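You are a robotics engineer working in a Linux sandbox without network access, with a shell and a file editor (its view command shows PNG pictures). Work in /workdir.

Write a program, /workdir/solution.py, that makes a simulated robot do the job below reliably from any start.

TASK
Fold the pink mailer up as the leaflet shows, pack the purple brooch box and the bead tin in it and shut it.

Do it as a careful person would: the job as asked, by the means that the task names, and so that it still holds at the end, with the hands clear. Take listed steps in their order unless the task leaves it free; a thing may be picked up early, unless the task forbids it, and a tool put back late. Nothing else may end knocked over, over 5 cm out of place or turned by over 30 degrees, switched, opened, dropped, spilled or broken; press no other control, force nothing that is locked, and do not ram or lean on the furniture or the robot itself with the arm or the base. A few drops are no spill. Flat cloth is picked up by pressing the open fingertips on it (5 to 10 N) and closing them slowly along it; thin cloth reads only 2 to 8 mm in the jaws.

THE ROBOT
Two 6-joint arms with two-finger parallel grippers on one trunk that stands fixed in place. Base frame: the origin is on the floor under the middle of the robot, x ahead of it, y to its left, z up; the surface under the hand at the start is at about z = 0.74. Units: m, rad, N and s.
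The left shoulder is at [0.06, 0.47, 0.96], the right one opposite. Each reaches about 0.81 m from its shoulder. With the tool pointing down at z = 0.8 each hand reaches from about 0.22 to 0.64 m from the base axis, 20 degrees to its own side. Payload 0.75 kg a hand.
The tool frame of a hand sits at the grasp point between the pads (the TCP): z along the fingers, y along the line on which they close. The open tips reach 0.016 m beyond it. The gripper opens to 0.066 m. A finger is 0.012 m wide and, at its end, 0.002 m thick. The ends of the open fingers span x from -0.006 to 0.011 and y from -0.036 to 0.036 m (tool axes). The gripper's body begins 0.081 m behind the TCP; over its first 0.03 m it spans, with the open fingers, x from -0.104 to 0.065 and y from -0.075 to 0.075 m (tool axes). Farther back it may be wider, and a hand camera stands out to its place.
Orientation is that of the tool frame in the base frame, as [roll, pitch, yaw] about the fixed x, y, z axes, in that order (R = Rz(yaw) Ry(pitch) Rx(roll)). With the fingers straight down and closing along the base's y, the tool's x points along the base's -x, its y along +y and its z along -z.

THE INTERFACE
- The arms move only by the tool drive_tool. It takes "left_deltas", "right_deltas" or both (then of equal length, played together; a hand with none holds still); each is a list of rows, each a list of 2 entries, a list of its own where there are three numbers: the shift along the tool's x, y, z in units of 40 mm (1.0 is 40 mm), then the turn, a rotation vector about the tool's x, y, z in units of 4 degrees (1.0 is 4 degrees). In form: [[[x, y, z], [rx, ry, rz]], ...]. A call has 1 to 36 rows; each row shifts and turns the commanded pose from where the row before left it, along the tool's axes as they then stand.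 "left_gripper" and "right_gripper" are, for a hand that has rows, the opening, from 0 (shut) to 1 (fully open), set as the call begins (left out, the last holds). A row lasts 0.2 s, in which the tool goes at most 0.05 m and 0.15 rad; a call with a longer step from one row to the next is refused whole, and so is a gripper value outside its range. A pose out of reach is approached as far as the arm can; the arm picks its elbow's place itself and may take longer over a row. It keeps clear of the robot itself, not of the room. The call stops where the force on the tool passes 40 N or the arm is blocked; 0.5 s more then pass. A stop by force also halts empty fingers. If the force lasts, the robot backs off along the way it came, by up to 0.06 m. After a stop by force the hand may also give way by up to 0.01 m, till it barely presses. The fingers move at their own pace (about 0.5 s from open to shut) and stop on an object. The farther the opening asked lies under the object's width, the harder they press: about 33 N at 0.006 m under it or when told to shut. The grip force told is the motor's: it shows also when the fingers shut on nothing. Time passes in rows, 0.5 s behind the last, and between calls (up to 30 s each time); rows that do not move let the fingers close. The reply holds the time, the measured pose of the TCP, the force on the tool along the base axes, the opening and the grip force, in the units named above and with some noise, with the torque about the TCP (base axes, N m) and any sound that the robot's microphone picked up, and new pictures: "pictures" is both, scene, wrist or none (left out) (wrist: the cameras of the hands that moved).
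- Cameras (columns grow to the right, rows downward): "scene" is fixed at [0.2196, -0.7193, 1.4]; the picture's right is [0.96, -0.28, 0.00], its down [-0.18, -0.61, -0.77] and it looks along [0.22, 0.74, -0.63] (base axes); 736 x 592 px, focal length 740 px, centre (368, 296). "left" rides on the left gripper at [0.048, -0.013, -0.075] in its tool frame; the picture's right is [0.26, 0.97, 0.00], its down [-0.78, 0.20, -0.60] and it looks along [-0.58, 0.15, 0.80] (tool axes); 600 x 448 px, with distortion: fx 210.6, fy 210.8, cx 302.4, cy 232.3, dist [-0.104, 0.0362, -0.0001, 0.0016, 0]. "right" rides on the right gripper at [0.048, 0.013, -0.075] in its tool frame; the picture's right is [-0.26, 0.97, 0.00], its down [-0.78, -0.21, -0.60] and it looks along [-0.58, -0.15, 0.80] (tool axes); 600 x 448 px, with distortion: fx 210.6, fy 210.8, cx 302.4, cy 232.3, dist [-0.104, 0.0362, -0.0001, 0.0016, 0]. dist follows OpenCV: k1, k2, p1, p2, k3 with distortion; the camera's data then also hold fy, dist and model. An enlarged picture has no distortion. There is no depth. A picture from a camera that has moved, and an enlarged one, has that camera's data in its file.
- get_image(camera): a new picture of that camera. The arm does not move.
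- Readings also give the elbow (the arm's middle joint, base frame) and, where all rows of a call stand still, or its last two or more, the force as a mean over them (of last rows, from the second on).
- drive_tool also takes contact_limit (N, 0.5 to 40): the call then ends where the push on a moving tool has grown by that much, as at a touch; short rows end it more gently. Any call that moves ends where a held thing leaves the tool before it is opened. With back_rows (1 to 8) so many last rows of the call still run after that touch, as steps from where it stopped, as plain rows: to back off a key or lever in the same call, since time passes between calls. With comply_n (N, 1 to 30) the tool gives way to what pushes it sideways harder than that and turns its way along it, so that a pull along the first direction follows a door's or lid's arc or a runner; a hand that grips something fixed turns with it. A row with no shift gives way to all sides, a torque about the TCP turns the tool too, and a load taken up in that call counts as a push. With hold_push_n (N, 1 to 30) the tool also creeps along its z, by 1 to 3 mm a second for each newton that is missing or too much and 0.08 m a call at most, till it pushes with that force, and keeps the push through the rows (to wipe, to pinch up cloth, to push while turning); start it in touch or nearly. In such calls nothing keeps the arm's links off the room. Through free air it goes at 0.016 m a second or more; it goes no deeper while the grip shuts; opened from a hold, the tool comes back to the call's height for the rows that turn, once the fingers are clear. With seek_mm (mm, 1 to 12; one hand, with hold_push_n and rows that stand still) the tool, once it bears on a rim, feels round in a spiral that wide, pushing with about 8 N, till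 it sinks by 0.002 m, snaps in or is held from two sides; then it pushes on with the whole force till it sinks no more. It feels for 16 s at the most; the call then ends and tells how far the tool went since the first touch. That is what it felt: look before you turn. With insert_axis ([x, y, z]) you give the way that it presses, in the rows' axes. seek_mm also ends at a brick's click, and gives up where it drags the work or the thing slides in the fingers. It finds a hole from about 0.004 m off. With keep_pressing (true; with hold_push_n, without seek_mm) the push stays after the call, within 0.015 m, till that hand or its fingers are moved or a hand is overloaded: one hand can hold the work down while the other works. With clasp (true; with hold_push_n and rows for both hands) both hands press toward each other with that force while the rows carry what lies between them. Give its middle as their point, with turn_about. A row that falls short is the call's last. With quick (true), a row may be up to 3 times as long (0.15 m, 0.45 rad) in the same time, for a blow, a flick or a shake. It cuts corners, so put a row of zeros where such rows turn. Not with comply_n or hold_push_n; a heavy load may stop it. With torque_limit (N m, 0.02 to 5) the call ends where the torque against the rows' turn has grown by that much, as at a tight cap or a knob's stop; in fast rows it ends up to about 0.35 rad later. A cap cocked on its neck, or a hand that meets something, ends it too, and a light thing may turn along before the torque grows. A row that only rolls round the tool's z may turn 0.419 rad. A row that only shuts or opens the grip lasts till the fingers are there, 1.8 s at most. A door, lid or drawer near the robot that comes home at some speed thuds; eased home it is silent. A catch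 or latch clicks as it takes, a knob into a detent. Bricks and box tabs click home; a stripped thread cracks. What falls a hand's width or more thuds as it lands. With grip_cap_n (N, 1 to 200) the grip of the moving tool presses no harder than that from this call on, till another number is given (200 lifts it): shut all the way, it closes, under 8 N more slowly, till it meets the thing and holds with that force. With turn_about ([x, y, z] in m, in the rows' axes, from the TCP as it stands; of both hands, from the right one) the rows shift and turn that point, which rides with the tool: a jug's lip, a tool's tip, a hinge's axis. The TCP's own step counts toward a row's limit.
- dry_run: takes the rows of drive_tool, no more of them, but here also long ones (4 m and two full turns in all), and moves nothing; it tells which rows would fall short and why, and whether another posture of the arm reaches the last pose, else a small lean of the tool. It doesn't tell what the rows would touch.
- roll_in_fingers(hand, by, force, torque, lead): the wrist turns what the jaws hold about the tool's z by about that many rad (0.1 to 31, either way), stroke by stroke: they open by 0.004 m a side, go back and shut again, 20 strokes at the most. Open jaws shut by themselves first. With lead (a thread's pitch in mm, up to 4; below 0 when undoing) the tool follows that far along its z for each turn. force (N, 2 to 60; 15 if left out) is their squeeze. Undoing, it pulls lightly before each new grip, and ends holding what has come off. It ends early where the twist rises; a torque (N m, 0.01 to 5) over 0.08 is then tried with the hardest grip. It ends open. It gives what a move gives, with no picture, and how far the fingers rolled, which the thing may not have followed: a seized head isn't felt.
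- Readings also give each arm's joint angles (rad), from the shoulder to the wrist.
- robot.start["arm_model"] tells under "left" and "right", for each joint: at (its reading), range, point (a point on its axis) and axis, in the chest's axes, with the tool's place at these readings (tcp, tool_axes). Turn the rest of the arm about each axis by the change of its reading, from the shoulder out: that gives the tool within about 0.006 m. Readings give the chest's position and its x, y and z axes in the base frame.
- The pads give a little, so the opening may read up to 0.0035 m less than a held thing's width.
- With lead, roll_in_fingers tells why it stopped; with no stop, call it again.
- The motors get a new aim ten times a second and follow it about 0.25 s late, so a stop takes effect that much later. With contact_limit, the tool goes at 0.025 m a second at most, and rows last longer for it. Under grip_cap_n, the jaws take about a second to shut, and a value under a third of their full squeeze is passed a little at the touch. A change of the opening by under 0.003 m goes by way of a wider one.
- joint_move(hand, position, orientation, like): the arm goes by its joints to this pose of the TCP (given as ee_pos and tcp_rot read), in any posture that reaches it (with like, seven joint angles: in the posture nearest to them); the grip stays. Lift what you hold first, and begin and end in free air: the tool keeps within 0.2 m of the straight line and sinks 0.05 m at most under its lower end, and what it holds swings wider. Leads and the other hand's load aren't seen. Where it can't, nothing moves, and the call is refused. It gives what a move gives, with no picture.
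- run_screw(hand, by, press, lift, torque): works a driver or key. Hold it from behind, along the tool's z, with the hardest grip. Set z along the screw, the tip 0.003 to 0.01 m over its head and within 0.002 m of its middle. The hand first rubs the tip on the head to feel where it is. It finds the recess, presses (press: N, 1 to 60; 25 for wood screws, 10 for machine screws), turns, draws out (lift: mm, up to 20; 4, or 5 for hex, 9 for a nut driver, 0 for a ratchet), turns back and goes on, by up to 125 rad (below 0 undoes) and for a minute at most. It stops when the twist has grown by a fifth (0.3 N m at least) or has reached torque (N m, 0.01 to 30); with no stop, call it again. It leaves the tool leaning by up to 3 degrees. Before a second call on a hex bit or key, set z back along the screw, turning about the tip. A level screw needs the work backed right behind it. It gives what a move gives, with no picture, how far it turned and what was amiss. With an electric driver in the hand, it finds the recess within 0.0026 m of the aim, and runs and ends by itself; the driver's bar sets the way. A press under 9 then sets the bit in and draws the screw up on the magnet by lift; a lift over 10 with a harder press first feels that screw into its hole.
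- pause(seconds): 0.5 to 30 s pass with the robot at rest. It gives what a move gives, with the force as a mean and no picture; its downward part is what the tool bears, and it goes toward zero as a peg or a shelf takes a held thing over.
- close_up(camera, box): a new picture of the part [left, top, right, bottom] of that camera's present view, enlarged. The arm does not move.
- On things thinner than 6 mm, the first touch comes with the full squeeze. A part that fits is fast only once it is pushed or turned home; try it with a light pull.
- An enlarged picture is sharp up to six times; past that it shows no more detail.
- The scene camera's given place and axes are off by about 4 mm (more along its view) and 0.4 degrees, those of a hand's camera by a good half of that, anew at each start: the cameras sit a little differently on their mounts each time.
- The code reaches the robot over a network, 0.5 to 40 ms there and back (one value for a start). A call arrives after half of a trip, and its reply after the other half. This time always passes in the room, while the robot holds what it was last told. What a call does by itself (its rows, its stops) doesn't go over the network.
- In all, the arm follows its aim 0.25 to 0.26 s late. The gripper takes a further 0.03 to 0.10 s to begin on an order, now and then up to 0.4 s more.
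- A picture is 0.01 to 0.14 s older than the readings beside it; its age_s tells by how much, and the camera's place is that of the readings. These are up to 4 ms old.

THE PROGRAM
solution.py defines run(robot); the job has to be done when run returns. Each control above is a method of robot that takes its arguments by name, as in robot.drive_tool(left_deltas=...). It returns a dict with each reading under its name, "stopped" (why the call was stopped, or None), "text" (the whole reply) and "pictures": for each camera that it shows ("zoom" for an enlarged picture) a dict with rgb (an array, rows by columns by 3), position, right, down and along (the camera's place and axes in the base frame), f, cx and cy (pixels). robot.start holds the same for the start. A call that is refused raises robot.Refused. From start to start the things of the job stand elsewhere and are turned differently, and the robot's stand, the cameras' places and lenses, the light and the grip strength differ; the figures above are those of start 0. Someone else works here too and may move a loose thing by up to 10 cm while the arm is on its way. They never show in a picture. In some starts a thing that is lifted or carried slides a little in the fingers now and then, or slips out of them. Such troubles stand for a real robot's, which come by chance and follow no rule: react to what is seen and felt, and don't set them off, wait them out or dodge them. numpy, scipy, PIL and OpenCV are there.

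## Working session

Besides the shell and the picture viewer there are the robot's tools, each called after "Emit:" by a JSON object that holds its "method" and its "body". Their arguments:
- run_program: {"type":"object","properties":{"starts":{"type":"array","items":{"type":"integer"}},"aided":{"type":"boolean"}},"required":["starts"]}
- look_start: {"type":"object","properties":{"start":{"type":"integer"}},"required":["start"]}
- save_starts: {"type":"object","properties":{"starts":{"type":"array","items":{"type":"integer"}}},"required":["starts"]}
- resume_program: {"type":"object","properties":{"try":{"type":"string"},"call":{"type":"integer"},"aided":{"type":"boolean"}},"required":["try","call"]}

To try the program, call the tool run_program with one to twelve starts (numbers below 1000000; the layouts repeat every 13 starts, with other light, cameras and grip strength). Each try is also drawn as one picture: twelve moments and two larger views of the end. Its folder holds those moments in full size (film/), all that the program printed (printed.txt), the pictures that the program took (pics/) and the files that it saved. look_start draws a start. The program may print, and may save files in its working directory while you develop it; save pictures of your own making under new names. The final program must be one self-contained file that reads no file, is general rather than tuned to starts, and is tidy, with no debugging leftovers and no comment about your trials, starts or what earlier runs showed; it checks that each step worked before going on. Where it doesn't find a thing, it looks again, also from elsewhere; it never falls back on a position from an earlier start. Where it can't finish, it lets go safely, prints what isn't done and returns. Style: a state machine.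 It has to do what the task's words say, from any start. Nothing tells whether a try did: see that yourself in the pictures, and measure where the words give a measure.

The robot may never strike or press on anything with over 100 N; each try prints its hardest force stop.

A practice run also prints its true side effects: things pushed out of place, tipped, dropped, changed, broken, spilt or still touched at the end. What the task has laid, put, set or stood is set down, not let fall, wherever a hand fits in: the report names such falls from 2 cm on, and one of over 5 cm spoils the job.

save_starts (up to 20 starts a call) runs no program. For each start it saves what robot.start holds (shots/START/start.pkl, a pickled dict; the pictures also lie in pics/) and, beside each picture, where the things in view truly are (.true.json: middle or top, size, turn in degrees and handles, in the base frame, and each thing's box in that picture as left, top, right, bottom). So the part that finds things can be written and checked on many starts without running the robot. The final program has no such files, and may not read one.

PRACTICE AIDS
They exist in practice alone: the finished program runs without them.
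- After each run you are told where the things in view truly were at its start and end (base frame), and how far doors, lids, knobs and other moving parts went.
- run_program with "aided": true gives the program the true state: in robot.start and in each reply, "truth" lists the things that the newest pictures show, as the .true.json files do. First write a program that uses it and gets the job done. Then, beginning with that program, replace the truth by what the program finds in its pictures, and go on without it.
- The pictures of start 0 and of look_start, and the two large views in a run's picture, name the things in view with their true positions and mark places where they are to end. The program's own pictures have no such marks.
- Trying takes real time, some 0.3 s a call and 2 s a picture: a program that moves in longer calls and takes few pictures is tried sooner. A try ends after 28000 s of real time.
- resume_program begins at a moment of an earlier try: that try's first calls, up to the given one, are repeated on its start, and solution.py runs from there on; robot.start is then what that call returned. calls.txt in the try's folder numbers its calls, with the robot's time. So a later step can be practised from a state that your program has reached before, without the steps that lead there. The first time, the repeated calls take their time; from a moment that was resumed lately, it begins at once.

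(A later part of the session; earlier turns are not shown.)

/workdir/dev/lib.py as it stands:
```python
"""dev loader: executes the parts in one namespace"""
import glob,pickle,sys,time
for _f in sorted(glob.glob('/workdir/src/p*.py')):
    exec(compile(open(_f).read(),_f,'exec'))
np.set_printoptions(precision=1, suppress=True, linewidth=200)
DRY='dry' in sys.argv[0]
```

```bash
cd /workdir && ls && ls runs | tail -5 && wc -l src/*.py dev/*.py && cat src/p0_head.py src/p1_arms.py
```

```text
dev
mont.py
pics
runs
shots
solution.py
src
start0
tab.py
v
032_start11
033_start11
034_start11
035_start11
036_start11
   90 src/p0_head.py
  194 src/p1_arms.py
   57 src/p2_mailer.py
  100 src/p5_moves.py
  184 src/p6_steps.py
   25 dev/a1.py
   21 dev/a2.py
   39 dev/a3.py
   21 dev/a4.py
   27 dev/a5.py
    8 dev/a6.py
    9 dev/a7.py
   15 dev/a8.py
  128 dev/arm.py
   55 dev/blank.py
    8 dev/c1.py
   13 dev/c2.py
   19 dev/c3.py
    3 dev/c4.py
   12 dev/c5.py
    9 dev/c6.py
   65 dev/dev.py
   22 dev/dry.py
   58 dev/fake.py
   11 dev/k1.py
   44 dev/kin.py
    6 dev/lib.py
   78 dev/st.py
   83 dev/view.py
 1404 total
"""Fold the pink mailer, pack the brooch box and the bead tin in it, and shut it.

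Lengths are in mm and angles in degrees, joint angles apart. Work on the mailer is planned in its
own frame: the origin is on the table under the middle of its floor, u runs to the robot's right,
v toward the lid and z up.
"""
import cv2
import numpy as np
from scipy.ndimage import gaussian_filter1d, map_coordinates
from scipy.optimize import least_squares
from scipy.spatial.transform import Rotation

U, V, Z = np.eye(3)
LEFT, RIGHT = -1, 1
SIDES = (LEFT, RIGHT)
NAME = {LEFT: "left", RIGHT: "right"}
TABLE = 740.0


class Trouble(Exception):
    """A step cannot be carried out."""


# ---------------------------------------------------------------- geometry

def sin(degrees):
    return np.sin(np.radians(degrees))


def cos(degrees):
    return np.cos(np.radians(degrees))


def unit(vector):
    return np.asarray(vector, float) / np.linalg.norm(vector)


def wrap(degrees, period=360):
    return (degrees + period / 2) % period - period / 2


def turn(axis, degrees):
    x, y, z = axis
    cross = np.array([[0, -z, y], [z, 0, -x], [-y, x, 0]])
    return np.eye(3) + sin(degrees) * cross + (1 - cos(degrees)) * cross @ cross


def place(point=(0, 0, 0), axes=np.eye(3)):
    pose = np.eye(4)
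    pose[:3, :3], pose[:3, 3] = axes, point
    return pose


def about(point, axis, degrees):
    axes = turn(axis, degrees)
    return place(point - axes @ point, axes)


def nudge(change):
    """The pose for a shift and a rotation vector."""
    return place(change[:3], Rotation.from_rotvec(change[3:], degrees=True).as_matrix())


def apply(pose, points):
    return np.asarray(points, float) @ pose[:3, :3].T + pose[:3, 3]


def inverse(pose):
    return place(-pose[:3, :3].T @ pose[:3, 3], pose[:3, :3].T)


def rotation_vector(axes):
    return Rotation.from_matrix(axes).as_rotvec(degrees=True)


def gap(a, b):
    """The distance and the angle between two poses."""
    angle = np.arccos(np.clip((np.sum(a[:3, :3] * b[:3, :3]) - 1) / 2, -1, 1))
    return np.linalg.norm(a[:3, 3] - b[:3, 3]), np.degrees(angle)


def blend(a, b, share):
    swing = nudge(np.r_[0, 0, 0, share * rotation_vector(a[:3, :3].T @ b[:3, :3])])
    return place(a[:3, 3] + share * (b[:3, 3] - a[:3, 3]), a[:3, :3] @ swing[:3, :3])


def on_table(x, y, yaw):
    return place((x, y, TABLE), turn(Z, yaw))


# ---------------------------------------------------------------- arms

JOINTS = [0, 1, 3, 4, 5, 6]
JOINT_STIFFNESS = np.array([70, 280, 250, 78, 45, 12.0])    # N m / rad
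USUAL_JOINTS = np.radians([40, 25, 90, 20, 60, 0])
OPEN = 66.0
TIP = np.array([2.0, 0.0, 16.0])                            # between the fingertips, tool frame


def tool(back, camera):
    """Tool axes for a hand whose wrist lies toward `back` and whose camera is toward `camera`."""
    z = -unit(back)
    x = unit(camera - z * (z @ camera))
    return np.c_[x, np.cross(z, x), z]


def finger(axes, toward, opening=OPEN):
    """The tip of the finger that stands toward a direction, in the tool frame."""
    return TIP + np.sign(axes[:, 1] @ toward) * opening / 2 * V


def at(point, axes, tip=TIP):
    return place(np.subtract(point, axes @ tip), axes)


class Hand:
    """One arm: its kinematics, its calibration and the aim that its motors have."""

    def __init__(self, side, start):
        self.name = NAME[side]
        model = start["arm_model"][self.name]
        chest = np.array(start["chest position"])
        self.zero = np.array(model["at"])[JOINTS]
        self.limits = np.array(model["range"])[JOINTS]
        self.points = 1000 * (np.array(model["point"])[JOINTS] + chest)
        self.axes = np.array([unit(model["axis"][j]) for j in JOINTS])
        u, _, vt = np.linalg.svd(np.array(model["tool_axes"]).T)
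        self.home = place(1000 * (model["tcp"] + chest), u @ vt)
        self.offsets = np.zeros(6)
        self.shift = np.zeros(3)
        self.mount = np.zeros(6)
        self.restart(start)

    def restart(self, reading):
        self.aim = self.pose_read(reading)
        self.joints = self.joints_read(reading)
        self.drift, self.bend = np.zeros(6), np.zeros(6)
        self.push = np.zeros(3)

    def chain(self, joints):
        """The tool's pose and the Jacobian at these joint angles."""
        axes, origin, points, directions = np.eye(3), np.zeros(3), [], []
        for point, axis, angle in zip(self.points, self.axes, np.degrees(joints - self.zero)):
            points.append(axes @ point + origin)
            directions.append(axes @ axis)
            swing = turn(axis, angle)
            origin, axes = origin + axes @ (point - swing @ point), axes @ swing
        pose = place(origin, axes) @ self.home
        return pose, np.c_[np.cross(directions, pose[:3, 3] - np.array(points)), directions].T

    def invert(self, pose, joints):
        scale = np.array([1e-3, 1e-3, 1e-3, 1, 1, 1])
        for _ in range(40):
            now, jacobian = self.chain(joints)
            swing = np.radians(rotation_vector(pose[:3, :3] @ now[:3, :3].T))
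            error, jacobian = scale * np.r_[pose[:3, 3] - now[:3, 3], swing], scale[:, None] * jacobian
            if np.abs(error).max() < 1e-5:
                return joints
            step = np.linalg.solve(jacobian.T @ jacobian + 1e-6 * np.eye(6), jacobian.T @ error)
            joints = joints + step * min(1, 0.4 / np.abs(step).max())
        raise Trouble(f"the {self.name} hand cannot reach its place")

    def pose_read(self, reading):
        axes = Rotation.from_euler("xyz", reading[self.name + "_tcp_rot"]).as_matrix()
        return place(1000 * np.array(reading[self.name + "_ee_pos"]), axes)

    def joints_read(self, reading):
        return self.invert(self.pose_read(reading), np.array(reading[self.name + "_joint angles"])[JOINTS])

    def pose(self, joints):
        """Where the tool truly is when the joints read so."""
        return place(self.shift) @ self.chain(joints + self.offsets)[0]

    def solve(self, pose, near):
        joints = self.invert(place(-self.shift) @ pose, near + self.offsets) - self.offsets
        if np.any(joints < self.limits[:, 0]) or np.any(joints > self.limits[:, 1]):
            raise Trouble(f"the {self.name} arm cannot take the joint angles {np.degrees(joints).round()}")
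        return joints

    def posture(self, pose):
        """The joints for a pose, with the wrist bent its usual way."""
        joints = self.invert(pose, USUAL_JOINTS)
        if joints[4] < 0:
            joints = joints * (1, 1, 1, 1, -1, 1) + (0, 0, 0, np.pi, 0, np.pi)
        return self.solve(pose, wrap(joints, 2 * np.pi))

    def aim_at(self, joints, force):
        """The pose to command for these joints: ahead of them by sag, friction and the wanted push."""
        pose, jacobian = self.chain(joints)
        bend = jacobian.T @ np.r_[force, np.cross(pose[:3, :3] @ TIP, force)] / 1000 / JOINT_STIFFNESS
        self.drift = np.clip(self.drift + np.degrees(joints + bend - self.joints - self.bend) / 0.15, -1, 1)
        self.joints, self.bend = joints, bend
        load = np.sin(joints[1] + 0.2)
        sag = np.array([0, -0.05 - 0.6 * load, 0.1, 0, -0.15, 0])
        friction = np.array([0.08, 0.5 + 0.7 * load, 0.35, 0.1, 0.2, 0.15])
        self.aim = self.chain(joints + bend + np.radians(sag + friction * self.drift))[0]
        return self.aim


def divide(legs, step, swing):
    """Cuts legs, a pair of poses a hand, into equally many pieces and gives the pose after each."""
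    count = max(1, int(np.ceil(np.max(np.array([gap(*leg) for leg in legs.values()]) / (step, swing)) - 0.01)))
    return {side: [blend(*leg, k / count) for k in range(1, count + 1)] for side, leg in legs.items()}


def row(start, end):
    step = inverse(start) @ end
    return [(step[:3, 3] / 40).tolist(), (rotation_vector(step[:3, :3]) / 4).tolist()]


class Arms:
    """Moves both hands. Poses and pushes are given in `frame`, in dicts by side."""

    def __init__(self, robot):
        self.robot = robot
        self.reading = robot.start
        self.hands = {side: Hand(side, robot.start) for side in SIDES}
        self.frame = np.eye(4)

    def wanted(self, side):
        hand = self.hands[side]
        return inverse(self.frame) @ hand.pose(hand.joints)

    def reached(self, side):
        hand = self.hands[side]
        return inverse(self.frame) @ hand.pose(hand.joints_read(self.reading))

    def width(self, side):
        return 1000 * self.reading[NAME[side] + "_width"]

    def move(self, paths, step=20, swing=7, **options):
        """Goes in straight lines from pose to pose, at most `step` mm and `swing` degrees a row."""
        paths = {side: path if isinstance(path, list) else [path] for side, path in paths.items()}
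        tracks = {side: [self.hands[side].joints] for side in paths}
        for index in range(max(map(len, paths.values()))):
            legs = {side: (self.hands[side].pose(tracks[side][-1]), self.frame @ path[min(index, len(path) - 1)])
                    for side, path in paths.items()}
            for side, poses in divide(legs, step, swing).items():
                for pose in poses:
                    tracks[side].append(self.hands[side].solve(pose, tracks[side][-1]))
        return self.play({side: track[1:] for side, track in tracks.items()}, **options)

    def travel(self, poses, **options):
        """Goes by the joints, through free air."""
        count = 1
        ends = {side: self.hands[side].posture(self.frame @ pose) for side, pose in poses.items()}
        while True:
            tracks = {side: np.linspace(self.hands[side].joints, end, count + 1) for side, end in ends.items()}
            ways = [[self.hands[side].pose(joints) for joints in track] for side, track in tracks.items()]
            size = max(np.max(np.divide(gap(a, b), (35, 7))) for way in ways for a, b in zip(way, way[1:]))
            if size <= 1:
                return self.play({side: list(track[1:]) for side, track in tracks.items()}, **options)
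            count = int(count * size) + 1

    def play(self, tracks, push=None, grip=None, stay=0, **options):
        """Sends joint tracks; a push lasts till another is given. Tells whether all rows ran."""
        aims = {side: [self.hands[side].aim] for side in tracks}
        length = max(map(len, tracks.values())) + stay
        before = {side: self.hands[side].push for side in tracks}
        for side, force in (push or {}).items():
            self.hands[side].push = self.frame[:3, :3] @ force
        for index in range(length):
            share, legs = min(1, (index + 1) / min(3, length)), {}
            for side, track in tracks.items():
                hand = self.hands[side]
                force = before[side] + share * (hand.push - before[side])
                legs[side] = aims[side][-1], hand.aim_at(track[min(index, len(track) - 1)], force)
            for side, poses in divide(legs, 48, 8.3).items():
                aims[side] += poses
        rows = {side: [row(*leg) for leg in zip(poses, poses[1:])] for side, poses in aims.items()}
        options.update({NAME[side] + "_gripper": opening / OPEN for side, opening in (grip or {}).items()})
        for first in range(0, max(map(len, rows.values())), 36):
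            deltas = {NAME[side] + "_deltas": rows[side][first:first + 36] for side in rows}
            self.reading = self.robot.drive_tool(**deltas, **options)
            if self.reading["stopped"]:
                for side in rows:
                    self.hands[side].restart(self.reading)
                return False
        return True

    def wait(self, seconds):
        self.reading = self.robot.pause(seconds=seconds)
```

```bash
cd /workdir && cat src/p2_mailer.py src/p5_moves.py src/p6_steps.py
```

```text
# ---------------------------------------------------------------- the mailer

CARD = 2.8
HALF_WIDTH, HALF_DEPTH, WALL = 98.3, 61.5, 61.0
EAR_ROOT, EAR_TIP = 95.0, 152.6
TOP_ROOT, INNER_ROOT, INNER_TIP = 159.3, 166.2, 225.3
LID_ROOT, TUCK_ROOT, TUCK_TIP = 122.7, 241.8, 296.3
WING_ROOT, WING_TIP = 86.5, 139.3


def mirrored(half):
    return half + [(-u, v) for u, v in half[::-1]]


def panels():
    """Each panel's parent, a point of its crease, the way it lies from there, and its outline."""
    table = {
        "floor": (None, (0, 0), V, mirrored([(HALF_WIDTH, -HALF_DEPTH), (HALF_WIDTH, HALF_DEPTH)])),
        "front": ("floor", (0, -HALF_DEPTH), -V,
                  mirrored([(4, -112), (9, -116), (11, -121.8), (EAR_ROOT, -121.8), (EAR_ROOT, -HALF_DEPTH)])),
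        "back": ("floor", (0, HALF_DEPTH), V, mirrored([(EAR_ROOT, HALF_DEPTH), (EAR_ROOT, LID_ROOT)])),
        "lid": ("back", (0, LID_ROOT), V, mirrored([(WING_ROOT, LID_ROOT), (WING_ROOT, TUCK_ROOT)])),
        "tuck": ("lid", (0, TUCK_ROOT), V,
                 mirrored([(82.6, TUCK_ROOT), (83, 274.5), (81, 283), (76, 290), (69, 295), (61, TUCK_TIP)])),
    }
    ear = [(EAR_ROOT, 64), (EAR_TIP, 68.6), (EAR_TIP, 104.1), (128, 117.5), (EAR_ROOT, 119.6)]
    halves = {
        "wing": ("lid", WING_ROOT, [(WING_ROOT, 124.5), (96, 126.3), (104.6, 130.8), (113.4, 138), (122, 147.8),
                                    (130.5, 161.2), (WING_TIP, 175.5), (WING_TIP, 217), (WING_ROOT, 234.8)]),
        "back ear": ("back", EAR_ROOT, ear),
        "front ear": ("front", EAR_ROOT, [(u, -v) for u, v in ear]),
        "outer": ("floor", HALF_WIDTH, [(HALF_WIDTH, -62.3), (TOP_ROOT, -62.3), (TOP_ROOT, 62.3), (HALF_WIDTH, 62.3)]),
        "top": ("outer", TOP_ROOT, [(TOP_ROOT, -58.7), (INNER_ROOT, -58.3), (INNER_ROOT, 58.3), (TOP_ROOT, 58.7)]),
        "inner": ("top", INNER_ROOT, [(INNER_ROOT, -58.3), (INNER_TIP, -55.4), (INNER_TIP, 55.4), (INNER_ROOT, 58.3)]),
    }
    for side in SIDES:
        for name, (parent, root, outline) in halves.items():
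            table[name, side] = ((parent, side) if parent in halves else parent, (side * root, 0), side * U,
                                 [(side * u, v) for u, v in outline])
    return table


PANELS = panels()
CREASES = [name for name in PANELS if name != "floor"]


def folded(angles):
    """The pose of each panel in the mailer's frame; a panel's own frame is that of the flat blank."""
    poses = {}
    for name, (parent, root, way, _) in PANELS.items():
        if parent is None:
            poses[name] = np.eye(4)
        else:
            poses[name] = poses[parent] @ about(np.r_[root, CARD / 2], np.cross(way, Z), angles.get(name, 0))
    return poses


# ---------------------------------------------------------------- ways of handling card

NO_PUSH = np.zeros(3)
WORK_PLACE = 410.0


def leaning(side, lean, toward_lid=0):
    """The direction from fingertips to wrist, leaning outward and turned toward the lid."""
    return np.array([side * sin(lean) * cos(toward_lid), sin(lean) * sin(toward_lid), cos(lean)])


def sweep(start, end, step=15):
    return np.linspace(start, end, int(np.ceil(abs(end - start) / step)) + 1)[1:]


class Folder:
    """The moves that the steps of the job are made of."""

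    def __init__(self, robot):
        self.arms = Arms(robot)
        self.angles = {name: 0.0 for name in CREASES}

    def tip(self, side, tip=TIP):
        return apply(self.arms.reached(side), tip)

    def shift(self, side, by, **options):
        return self.arms.move({side: place(by) @ self.arms.wanted(side)}, **options)

    def rise(self, *sides, height=90):
        """Lets go of any push and takes the fingertips straight up."""
        poses = {side: self.arms.wanted(side) for side in sides}
        paths = {side: place(Z * max(0, height - apply(pose, TIP)[2])) @ pose for side, pose in poses.items()}
        self.arms.move(paths, step=30, push={side: NO_PUSH for side in sides})

    def land(self, side, spot, axes, level, tip=TIP):
        """Comes down on a surface at about this level and tells where it was met."""
        self.arms.move({side: at((*spot, level + 7), axes, tip)}, push={side: NO_PUSH})
        self.arms.move({side: at((*spot, level - 1), axes, tip)}, step=4, push={side: -4 * Z}, stay=1)
        return self.tip(side, tip)[2]

    def hold(self, side, spot, back, force=16, opening=0, entry=(0, 0, 80)):
        """Pins the mailer to the table with the fingertips."""
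        axes = tool(back, Z)
        self.arms.travel({side: at(np.r_[spot, 0] + entry, axes)}, grip={side: opening})
        level = self.land(side, spot, axes, CARD + 2.5)
        self.arms.move({side: at((*spot, level), axes)}, push={side: -force * Z}, stay=2)

    def let_go(self, side, by=(0, 0, 80)):
        self.shift(side, 8 * Z, push={side: NO_PUSH})
        self.shift(side, by)

    def work(self, side, path, push, **options):
        """Moves one hand against the card while the other, which holds the mailer, braces against its push."""
        arms = self.arms
        brace = np.r_[-push[:2], arms.hands[-side].push[2]]
        return arms.move({side: path, -side: arms.wanted(-side)}, push={side: push, -side: brace}, **options)

    def bear_down(self, side, rounds=7):
        """Keeps a fingertip at its height against the card's spring while the crease gives."""
        arms = self.arms
        for _ in range(rounds):
            above = arms.reached(side)[2, 3] - arms.wanted(side)[2, 3]
            push = arms.frame[:3, :3].T @ arms.hands[side].push
            push[2] = np.clip(push[2] - 0.4 * above, -16, 0)
            arms.move({side: arms.wanted(side)}, push={side: push}, stay=2)
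            print('   above',round(above,1),push)

    def pry(self, side, root, way, length, camera, force=7, top=22, shorten=0):
        """Lifts a flat flap by the friction of a fingertip on its edge, till it keeps a little of the bend."""
        axes = tool(way * sin(6) + Z * cos(6), camera)
        tip = finger(axes, way)
        outside = root + way * (length + 3.5)
        self.arms.travel({side: at(outside + 80 * Z, axes, tip)}, grip={side: OPEN})
        level = self.land(side, outside[:2], axes, 1.5, tip) - 0.6

        def on_arc(angle, radius=length - shorten):
            return at(root + radius * (way * cos(angle) + Z * sin(angle)) + level * Z, axes, tip)

        self.work(side, on_arc(0), -force * way - 2 * Z, stay=3)
        self.note('touch')
        self.work(side, [on_arc(angle) for angle in sweep(0, top, 6)],
                  -force * (way * cos(top / 2) + Z * sin(top / 2)), step=14)
        self.note('pried')
        self.arms.wait(4)
        self.work(side, on_arc(top, length + 14), NO_PUSH, stay=1)

    def scoop(self, side, root, way, length, axes, depth=13):
        """Slides the lower finger under a raised edge; gives the poses that carry it round the crease."""
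        tip = finger(axes, way)
        outside = root + way * (length + 7)
        self.arms.travel({side: at(outside + 45 * Z + 8 * way, axes, tip)}, grip={side: OPEN})
        level = self.land(side, outside[:2], axes, 2.5, tip)

        def on_arc(angle, radius=length - depth):
            return at(root + radius * (way * cos(angle) + Z * sin(angle)) + level * Z, axes, tip)

        self.arms.move({side: on_arc(0)}, step=4, push={side: -2 * way})
        return on_arc


# ---------------------------------------------------------------- the steps of the job

class Job(Folder):

    def aside(self, *sides):
        """Takes hands out of the way, to where their cameras see the mailer."""
        poses = {side: at((side * 125, -75, 220), tool((side * 0.35, -0.45, 1), V)) for side in sides}
        self.arms.travel(poses, grip={side: OPEN for side in sides})

    def slide_to(self, goal, force=4):
        """Drags the mailer under both hands to a pose on the table."""
        arms = self.arms
        for side in SIDES:
            self.hold(side, (side * 190, 0), leaning(side, 8, 20), force)
        start, held = arms.frame, {side: arms.wanted(side) for side in SIDES}
        paths = {side: [inverse(start) @ blend(start, goal, share) @ held[side] for share in sweep(0, 1, 0.25)]
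                 for side in SIDES}
        push = {side: force * (0.55 * unit(paths[side][-1][:3, 3] - held[side][:3, 3]) - Z) for side in SIDES}
        arms.move(paths, step=7, swing=2, push=push, stay=1)
        self.note('slid')
        arms.frame = goal
        self.rise(*SIDES)

    def take_wing(self):
        """Gets the jaws round the lid's left wing."""
        arms, root, length = self.arms, np.array([-WING_ROOT, 198, 0]), WING_TIP - WING_ROOT
        self.hold(RIGHT, (60, 198), leaning(RIGHT, 35))
        self.pry(LEFT, root, -U, length, -V)
        self.rise(LEFT, height=60)
        on_arc = self.scoop(LEFT, root, -U, length, tool(leaning(LEFT, 48), V))
        arms.move({LEFT: [on_arc(15), on_arc(30)]}, step=6, push={LEFT: NO_PUSH})
        self.angles["wing", LEFT] = 34
        arms.move({LEFT: self.on_wing(0, 0, 36, 30)}, grip={LEFT: 26})
        arms.move({LEFT: self.on_wing(0, 0, 36)}, grip={LEFT: 0}, stay=3)
        self.note('gripped')
        self.rise(RIGHT, height=30)

    @staticmethod
    def on_wing(wall, lid, wing, depth=18):
        pose = folded({"back": wall, "lid": lid, ("wing", LEFT): wing})["wing", LEFT]
        return pose @ at((-WING_ROOT - depth, 198, CARD / 2), tool((-cos(10), sin(10), 0), V))

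    def crease_back(self, top=162):
        """Swings the lid over by its wing and presses the back wall so far that it stands upright when let go."""
        arms = self.arms

        def swung(wall):
            lid = np.interp(wall, (60, 110, 145, 165), (0, -15, -18, -26))
            return self.on_wing(wall, lid, np.interp(wall, (0, 80, 120, 150), (36, 8, 0, -15)))

        def on_wall(wall):
            return at(apply(folded({"back": wall})["back"], (30, HALF_DEPTH + 47, 0)), tool(leaning(RIGHT, 18, 25), Z))

        def swing(start, end, push):
            for wall in sweep(start, end, 10) if DRY else ():
                self.angles.update({"back": wall, "lid": np.interp(wall, (60, 110, 145, 165), (0, -15, -18, -26)), ("wing", LEFT): np.interp(wall, (0, 80, 120, 150), (36, 8, 0, -15))})
                arms.move({LEFT: swung(wall)}, step=40, swing=12)
            if not DRY:
                arms.move({LEFT: [swung(wall) for wall in sweep(start, end, 10)]}, step=12, push={LEFT: push})

        self.hold(RIGHT, (-10, -42), leaning(RIGHT, 24, 0), entry=(0, 0, 25))
        swing(0, 60, -2 * V + Z)
        swing(60, 108, -3 * V - Z)
        arms.move({LEFT: swung(110)}, push={LEFT: -3 * V - 5 * Z}, stay=2)
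        self.rise(RIGHT, height=12)
        self.note('free')
        self.shift(RIGHT, (220, -15, 90))
        swing(110, 148, -2 * V - 5 * Z)
        self.note('over')
        arms.move({RIGHT: [place((170, 15, 70)) @ on_wall(130), place((0, 8, 25)) @ on_wall(130)]}, step=30)
        arms.move({RIGHT: [on_wall(140), on_wall(150), on_wall(top)], LEFT: [swung(148), swung(150), swung(top)]}, step=8,
                  push={RIGHT: -5 * Z, LEFT: -2 * Z})
        self.note('top')
        self.bear_down(RIGHT)
        self.note('top')
        arms.move({RIGHT: place((0, 8, 25)) @ on_wall(130), LEFT: swung(148)}, push={RIGHT: NO_PUSH, LEFT: -2 * V - 3 * Z})
        self.shift(RIGHT, (190, 10, 45), step=30)
        swing(148, 95, NO_PUSH)
        arms.move({LEFT: swung(95)}, grip={LEFT: 40}, stay=2)
        arms.move({LEFT: self.on_wing(95, -10, 5, 85)})
        self.angles.update({"back": 88, "lid": 0, ("wing", LEFT): 5})

    def crease_front(self, top=156):
        arms, length = self.arms, 60.3
        root = np.array([36, -HALF_DEPTH, 0])
        self.hold(RIGHT, (86, 14), leaning(RIGHT, 42, 0), entry=(0, -25, 70))
        self.pry(LEFT, root, -V, length, -U, top=30)
        self.note('set')
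        on_arc = self.scoop(LEFT, root, -V, length, tool(leaning(LEFT, 33, -62), -U), depth=10)
        self.note('under')
        self.work(LEFT, [on_arc(angle) for angle in sweep(0, 60, 10)], 2 * Z + 2 * V, step=7)
        self.note('60')
        self.work(LEFT, [on_arc(angle) for angle in sweep(60, 110)], 4.5 * V, step=8)
        self.note('110')
        self.work(LEFT, [on_arc(angle) for angle in sweep(110, top, 10)], 3 * V - 5 * Z, step=8)
        self.note('top')
        self.bear_down(LEFT)
        self.note('top')
        self.work(LEFT, [on_arc(angle) for angle in sweep(top, 70)], NO_PUSH, step=10)
        self.angles["front"] = 88
        self.rise(LEFT, height=90)
        self.let_go(RIGHT, (0, -25, 70))

    def fold_ear(self, side, end, top=142):
        """Pushes an ear of the front (end -1) or back wall round its upright crease."""
        arms, name = self.arms, ("front ear" if end < 0 else "back ear", side)
        wall = self.angles["front" if end < 0 else "back"]
        height = 24
        hinge = np.array([side * EAR_ROOT, end * (HALF_DEPTH + height / np.tan(np.radians(wall))), height])

        axes = tool(leaning(side, 52, -17), -V) if end > 0 else tool(leaning(side, 35), Z)

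        def behind(angle, radius=43, off=5):
            way = side * cos(angle) * U - end * sin(angle) * V
            return at(hinge + radius * way + off * (side * sin(angle) * U + end * cos(angle) * V), axes)

        first = self.angles[name]
        start = behind(first, off=26)
        arms.travel({side: place(65 * Z + 55 * side * U) @ start}, grip={side: 0})
        arms.move({side: start})
        self.note('behind')
        arms.move({side: [behind(angle) for angle in sweep(first, top)]}, step=10)
        self.note('top')
        arms.wait(4)
        arms.move({side: [behind(angle) for angle in sweep(top, 55, 30)]}, step=14)
        self.angles[name] = 80
        self.shift(side, (side * 70, 0, 65))

    def fold_ears(self, side):
        self.hold(-side, (-side * 10, -18), leaning(-side, 28))
        for end in (1, -1):
            self.fold_ear(side, end)
        self.rise(-side)

    @staticmethod
    def on_flap(side, outer, roll, panel, reach, v=-33):
        """A point on the outside of a side flap, `reach` from its pair of top creases."""
        top = np.interp(roll, (0, 80, 180), (0, 60, 90))
        pose = folded({("outer", side): outer, ("top", side): top, ("inner", side): roll - top})[panel, side]
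        return apply(pose, (side * (INNER_ROOT + reach if panel == "inner" else TOP_ROOT - reach), v, 0))

    def raise_flap(self, side):
        """Brings a side flap up and over with one finger, so that it stays standing."""
        arms, way = self.arms, side * U
        root, length = np.array([side * HALF_WIDTH, -4, 0]), INNER_TIP - HALF_WIDTH
        self.pry(side, root, way, length, -V, force=6, top=24)
        self.note('set')
        axes = tool(leaning(side, 48) - 0.2 * V, -V)
        tip = finger(axes, way)
        self.scoop(side, root, way, length, axes)
        self.note('under')
        shapes = (8, 6), (16, 13), (30, 25), (45, 42), (58, 60), (68, 78)
        path = [at(self.on_flap(side, *shape, "inner", 46, -4), axes, tip) for shape in shapes]
        self.work(side, path, -way, step=10)
        self.note('over')
        arms.wait(4)
        self.work(side, [place(12 * Z) @ path[-1], place(125 * way + 35 * Z) @ path[-1]], NO_PUSH)
        self.note('rest')

    def roll_flap(self, side):
        """Pinches the flap over the ears till its tabs are home."""
        arms, way = self.arms, side * U
        axes = tool(leaning(side, 56) - 0.2 * V, -V)
        tip = finger(axes, Z)
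        arms.move({side: at((side * 195, -33, 103), axes, tip)})
        shapes = (46, 31), (60, 38), (72, 46), (82, 55)
        self.work(side, [at(self.on_flap(side, *shape, "inner", 51), axes, tip) for shape in shapes], -way, step=10)
        self.note('up')
        for roll, reach in (68, 47), (82, 42), (95, 38), (108, 35), (120, 32), (134, 30), (148, 29), (162, 28), (180, 27):
            outer, inner = self.on_flap(side, 88, roll, "outer", 22), self.on_flap(side, 88, roll, "inner", reach)
            pose = at((outer + inner) / 2, tool(side * unit(np.cross(V, inner - outer)) - 0.2 * V, -V))
            self.work(side, pose, -way - 2.5 * Z, step=8, grip={side: min(OPEN, np.linalg.norm(inner - outer))})
            self.note(f'roll {roll}')
        self.work(side, pose, -Z, grip={side: 4}, stay=3)
        self.note('shut')
        self.work(side, pose, NO_PUSH, grip={side: 26}, stay=1)
        self.rise(side, height=100)

    def fold_side(self, side):
        self.hold(-side, (-side * 35, -14), leaning(-side, 22))
        self.raise_flap(side)
        self.save('r')
        self.roll_flap(side)
        self.let_go(-side, (-side * 25, 0, 80))
```

```bash
cd /workdir && cat solution.py dev/dev.py dev/view.py dev/dry.py
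```

```text
import sys
sys.path.insert(0,'/workdir/dev')
from dev import *
def run(robot):
    j=begin(robot,'/workdir/runs/025_start11/a.pkl'); j.cams=('scene',)
    j.crease_back(); j.aside(*SIDES); j.look(); j.save('a')
    j.slide_to(on_table(425,0,-90)); j.aside(*SIDES); j.look(); j.save('b')
    j.crease_front(); j.aside(*SIDES); j.look(); j.save('c')
from lib import *
import os
def short(n): return ''.join(w[0] for w in n.split()[2:])
KEY={'bw':'back','fw':'front','l':'lid','tf':'tuck'}
for s,c in((-1,'l'),(1,'r')):
    for k,n in(('lw','wing'),('be','back ear'),('fe','front ear'),('ow','outer'),('wt','top'),('iw','inner')): KEY[c+k]=(n,s)
class Count:
    def __init__(s,robot,n): s.r=robot; s.n=n; s.start=robot.start; s.Refused=getattr(robot,'Refused',Exception)
    def __getattr__(s,k):
        def f(**kw):
            s.n+=1; r=getattr(s.r,k)(**kw)
            if 'clock' in r:
                with open('log.txt','a') as g: g.write(f"{s.n} {r['clock']:.0f}s "+' | '.join(f"{h[0]} p{(np.array(r[h+'_ee_pos'])*1000-(0,0,740)).round().astype(int)} F{np.array(r[h+'_contact_force']).round().astype(int)} q{np.degrees(np.array(r[h+'_joint angles'])[JOINTS]).round().astype(int)} w{r[h+'_width']*1000:.1f}" for h in('left','right')).replace('  ',' ').replace('  ',' ')+'\n')
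            if r.get('stopped'): print(f'[{s.n}] STOPPED',r['stopped'][:70]); raise SystemExit
            for l in r['text'].split('\n'):
                if k in('drive_tool','pause') and not any(w in l for w in('clock','_ee_pos','tcp_rot','force','torque:','width','joint','elbow','chest','truth','stops so far')) and l.strip(): print(f'   [{s.n}]>>',l[:160])
            return r
        return f
def truth(job,tag,cams=('scene','left','right')):
    rb=job.arms.robot; A={}; T={}; pics={}
    for c in cams:
        r=rb.get_image(camera=c); p=r['pictures'][c]; pics[c]=p
        for t in r.get('truth',[]):
            T[t['name']]=t
            if 'now' in t: A[short(t['name'])]=t['now']
        im=p['rgb'][...,::-1].copy(); cv2.putText(im,f'{rb.n} {tag}',(5,22),0,0.7,(0,255,255),2); cv2.imwrite(f's{rb.n:03d}.jpg',im)
    r=job.arms.reading
    v=job.arms.frame[:3,1]; ax={short(k):np.array(t['axis']) for k,t in T.items() if 'axis' in t}
    def via(keys,sg):
        for k in keys:
            if k in ax:
                a=ax[k]*(-1 if k[0]=='r' else 1)*sg
                return np.degrees(np.arctan2(a[2],a@v*sg))
    for k,keys,sg in(('bw',('lbe','rbe'),1),('fw',('lfe','rfe'),-1)):
        if k not in A and via(keys,sg) is not None: A[k]=via(keys,sg)
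    if 'l' not in A and 'bw' in A and via(('llw','rlw'),1) is not None: A['l']=wrap(via(('llw','rlw'),1)-A['bw'])
    m=T.get('pink mailer'); o=f'[{rb.n} {r["clock"]:.0f}s] {tag}:'
    if m: o+=f" M={m['centre'][0]*1000:.0f},{m['centre'][1]*1000:.0f},{m['yaw']:.0f}"+(f" tilt{m['tilt']}" if m.get('tilt') else '')
    o+=''.join(f' {k}={v:.0f}' for k,v in sorted(A.items()) if abs(v)>1.5)
    return o,T,A,pics
class Dev(Job):
    cams=('scene','left')
    def note(s,tag,cams=None):
        o,T,A,_=truth(s,tag,cams or s.cams)
        for side in SIDES:
            p=s.tip(side); w=apply(s.arms.wanted(side),TIP)
            if p[2]<150 or np.linalg.norm(p-w)>3: o+=f' |{NAME[side][0]} {p.round(0)} e{(p-w).round(1)} w{s.arms.width(side):.0f}'
        print(o)
    def look(s,tag='look'):
        o,T,A,pics=truth(s,tag); print(o); s.things=T
        pickle.dump(dict(pics=pics,reading={k:v for k,v in s.arms.reading.items() if k!='pictures'},T=T,A=A,frame=s.arms.frame,angles=dict(s.angles)),open(f'look{s.arms.robot.n:03d}.pkl','wb'))
        if 'pink mailer' in T:
            m=T['pink mailer']; s.arms.frame=on_table(m['centre'][0]*1000,m['centre'][1]*1000,m['yaw'])
        s.angles.update({KEY[k]:v for k,v in A.items()})
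    def save(s,name):
        a=s.arms; keep=a.robot,a.reading; s.n=a.robot.n; a.robot=a.reading=None
        pickle.dump(s.__dict__,open(name+'.pkl','wb')); a.robot,a.reading=keep; print('SAVED',name,'call',s.n)
Hand.bend=np.zeros(6)
def begin(robot,path=None,cls=Dev):
    if path:
        j=cls.__new__(cls); j.__dict__=pickle.load(open(path,'rb')); j.arms.robot=Count(robot,j.n); j.arms.reading=robot.start; return j
    j=cls(Count(robot,0))
    for s,off,xy in((-1,[0.45,-0.12,-0.28,0.37,-1.33,-0.89],[-3.4,1.0,0]),(1,[0.21,-0.13,0.25,-0.78,-0.46,1.22],[-1.7,-0.9,0])):
        j.arms.hands[s].offsets=np.radians(off); j.arms.hands[s].shift=np.array(xy)
    return j
from lib import *
from scipy.spatial import cKDTree
def boxpts(lo,hi,s=6):
    g=np.stack(np.meshgrid(*[np.linspace(a,b,max(2,int((b-a)/s)+1)) for a,b in zip(lo,hi)]),-1).reshape(-1,3)
    return g[np.any((g==lo)|(g==hi),1)]
def handpts(w):
    F=[]
    for d in np.arange(0,76,2.5):
        for s in(1,-1):
            xs=np.linspace(max(-4-d*.36,-28),min(8+d*.36,30),7)
            for y in (w/2+d*.087,w/2+2+d*.384): F+=[(x,s*y,16-d) for x in xs]
    G=[boxpts((-15,s*(w/2+22)-12,-81),(15,s*(w/2+22)+12,-60)) for s in(1,-1)]
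    return dict(finger=np.array(F),root=np.vstack(G),rail=boxpts((-20,-72,-105),(20,72,-81)),cam=boxpts((25,-25,-112),(65,25,-78)),
      brk=np.vstack([boxpts((-115,-24,-148),(-65,24,-98)),boxpts((-65,-12,-125),(-20,12,-105))]),body=boxpts((-25,-25,-215),(25,25,-105)))
def panelpts(angles,s=3):
    P=folded(angles); out={}
    for n,(_,_,_,o) in PANELS.items():
        o=np.array(o,'f4'); lo,hi=o.min(0),o.max(0)
        if n not in _c:
            g=np.stack(np.meshgrid(np.arange(lo[0],hi[0],s),np.arange(lo[1],hi[1],s)),-1).reshape(-1,2)
            g=[p for p in g if cv2.pointPolygonTest(o,(float(p[0]),float(p[1])),False)>=0]
            for a,b in zip(o,np.roll(o,1,0)): g+=list(np.linspace(a,b,int(np.linalg.norm(a-b)/s)+2))
            _c[n]=np.c_[np.array(g),np.full(len(g),1.4)]
        out[n]=apply(P[n],_c[n])
    return out
_c={}
START=pickle.load(open('/workdir/shots/11/start.pkl','rb'))
HS={s:Hand(s,START) for s in SIDES}
def nm(n): return n if isinstance(n,str) else f'{"LR"[n[1]>0]}{n[0]}'
def check(tag,hands,angles,x0=410,y0=0,near=12,out=None):
    """hands: {side:(pose,opening)}"""
    M=on_table(x0,y0,-90); PP=panelpts(angles); T={n:cKDTree(p) for n,p in PP.items()}; W={}; msg=[]
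    for s,(pose,w) in hands.items():
        H={k:apply(pose,p) for k,p in handpts(w).items()}; h=HS[s]
        try:
            q=h.invert(M@pose,USUAL_JOINTS); ql=np.degrees(q).round(0).astype(int)
            bad=np.any(q<h.limits[:,0]+.05)|np.any(q>h.limits[:,1]-.05)
            ax,o,pts=np.eye(3),np.zeros(3),[]
            for p,a,an in zip(h.points,h.axes,np.degrees(q-h.zero)):
                pts.append(ax@p+o); sw=turn(a,an); o,ax=o+ax@(p-sw@p),ax@sw
            pts=apply(inverse(M),pts); wr=apply(pose,(0,0,-200))
            line=np.linspace(pts[2],wr,30); H['arm']=np.vstack([line+25*d for d in np.r_[np.eye(3),-np.eye(3)]])
            msg.append(f'{NAME[s]} q={ql.tolist()}{" LIMIT" if bad else ""} reach={np.linalg.norm(wr-pts[1]):.0f}')
        except Trouble: msg.append(f'{NAME[s]} UNREACHABLE')
        W[s]=H; c=[]
        for k,p in H.items():
            for n,t in T.items():
                d=t.query(p,distance_upper_bound=near+2)[0].min()-1.4
                if d<near: c.append(f'{k}/{nm(n)}={d:.0f}')
            if p[:,2].min()<near and k!='finger': c.append(f'{k}/table={p[:,2].min():.0f}')
            w_=apply(M,p); d=np.hypot(np.maximum(w_[:,0]-178,0),np.maximum(w_[:,2]-833,0)).min()
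            if d<near+5: c.append(f'{k}/platform={d:.0f}')
        msg.append(' '.join(c)+f' maxx={max(apply(M,p)[:,0].max() for p in H.values()):.0f}')
    if len(W)==2:
        best=min((cKDTree(p).query(q)[0].min(),a,b) for a,p in W[-1].items() for b,q in W[1].items()); msg.append(f'hands {best[0]:.0f} {best[1]}/{best[2]}')
    print(tag,'|',' | '.join(msg))
    if out is not None:
        ims=[]
        for R,c in((np.array([[1,0,0],[0,-1,0],[0,0,1]]),(300,250)),(np.array([[1,0,0],[0,0,-1],[0,-1,0]]),(300,350)),(np.array([[0,1,0],[0,0,-1],[1,0,0]]),(300,350))):
            im=np.full((400,600,3),255,'u1'); A=[(p,(200-20*(i%4),150-25*(i%3),250)) for i,p in enumerate(PP.values())]
            A+=[(p,(200,60,0) if s<0 else (0,130,0)) for s,H in W.items() for p in H.values()]
            A.append((boxpts((-300,178-x0-60,85),(300,178-x0,93),10),(0,0,0)))
            P=np.vstack([p for p,_ in A])@R.T; C=np.vstack([np.tile(c_,(len(p),1)) for p,c_ in A])
            for i in np.argsort(P[:,2]): cv2.circle(im,(int(P[i,0]+c[0]),int(P[i,1]+c[1])),1,tuple(int(x) for x in C[i]),-1)
            cv2.putText(im,tag,(5,15),0,0.5,(0,0,0)); ims.append(im)
        out.append(np.hstack(ims))
def save(out,f='/workdir/v/a.png'): cv2.imwrite(f,np.vstack(out))

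def clearance(side,poses,angles,skip=(),x0=420,w=0,hp=None):
    """smallest gap of a hand to the panels along poses, and the joint margins"""
    PP=panelpts(angles); T={n:cKDTree(p) for n,p in PP.items() if n not in skip}; M=on_table(x0,0,-90); h=HS[side]; H=hp or handpts(w)
    best=(30,''); q=None; pitch=180; lim=180; jump=0
    for P in poses:
        try: qn=h.posture(M@P) if q is None else h.solve(M@P,q)
        except Trouble: return (-99,'reach'),0,0,0
        if q is not None: jump=max(jump,np.degrees(abs(qn-q)).max())
        q=qn; pitch=min(pitch,abs(np.degrees(q[4]))); lim=min(lim,np.degrees(min((q-h.limits[:,0]).min(),(h.limits[:,1]-q).min())))
        for k,p in H.items():
            p=apply(P,p)
            if k!='finger': best=min(best,(p[:,2].min(),k+'/table'))
            w_=apply(M,p); best=min(best,(np.hypot(np.maximum(w_[:,0]-178,0),np.maximum(w_[:,2]-833,0)).min(),k+'/platform'))
            for n,t in T.items(): best=min(best,(t.query(p,distance_upper_bound=32)[0].min()-1.4,k+'/'+nm(n)))
    return (round(best[0]),best[1]),round(pitch),round(lim),round(jump)
import sys,json,runpy
sys.path.insert(0,'/workdir/dev')
import dev,fake
from fake import *
class D(Dry):
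    def save(s,n): print('--',n,f'{s.arms.robot.t:.0f}s')
def begin(robot,path=None,cls=None):
    j=dry(304); j.__class__=D; f=j.arms.robot
    j.things={t['name']:t for t in json.load(open('/workdir/shots/11/pics/000_scene.true.json'))['things']}
    if path:
        o=pickle.load(open(path,'rb')); j.angles=o['angles']; j.arms.frame=o['arms'].frame
        for k in o:
            if k not in('arms','angles'): setattr(j,k,o[k])
        for s in SIDES: j.arms.hands[s].__dict__.update(o['arms'].hands[s].__dict__)
        j.arms.reading=f.read()
    global J; J=j
    return j
dev.begin=begin
try: runpy.run_path(sys.argv[1] if len(sys.argv)>1 else '/workdir/solution.py')['run'](None)
finally:
    if J.arms.robot.out: save(J.arms.robot.out)
print('total',round(J.arms.robot.t),'s',J.arms.robot.n,'calls')
```

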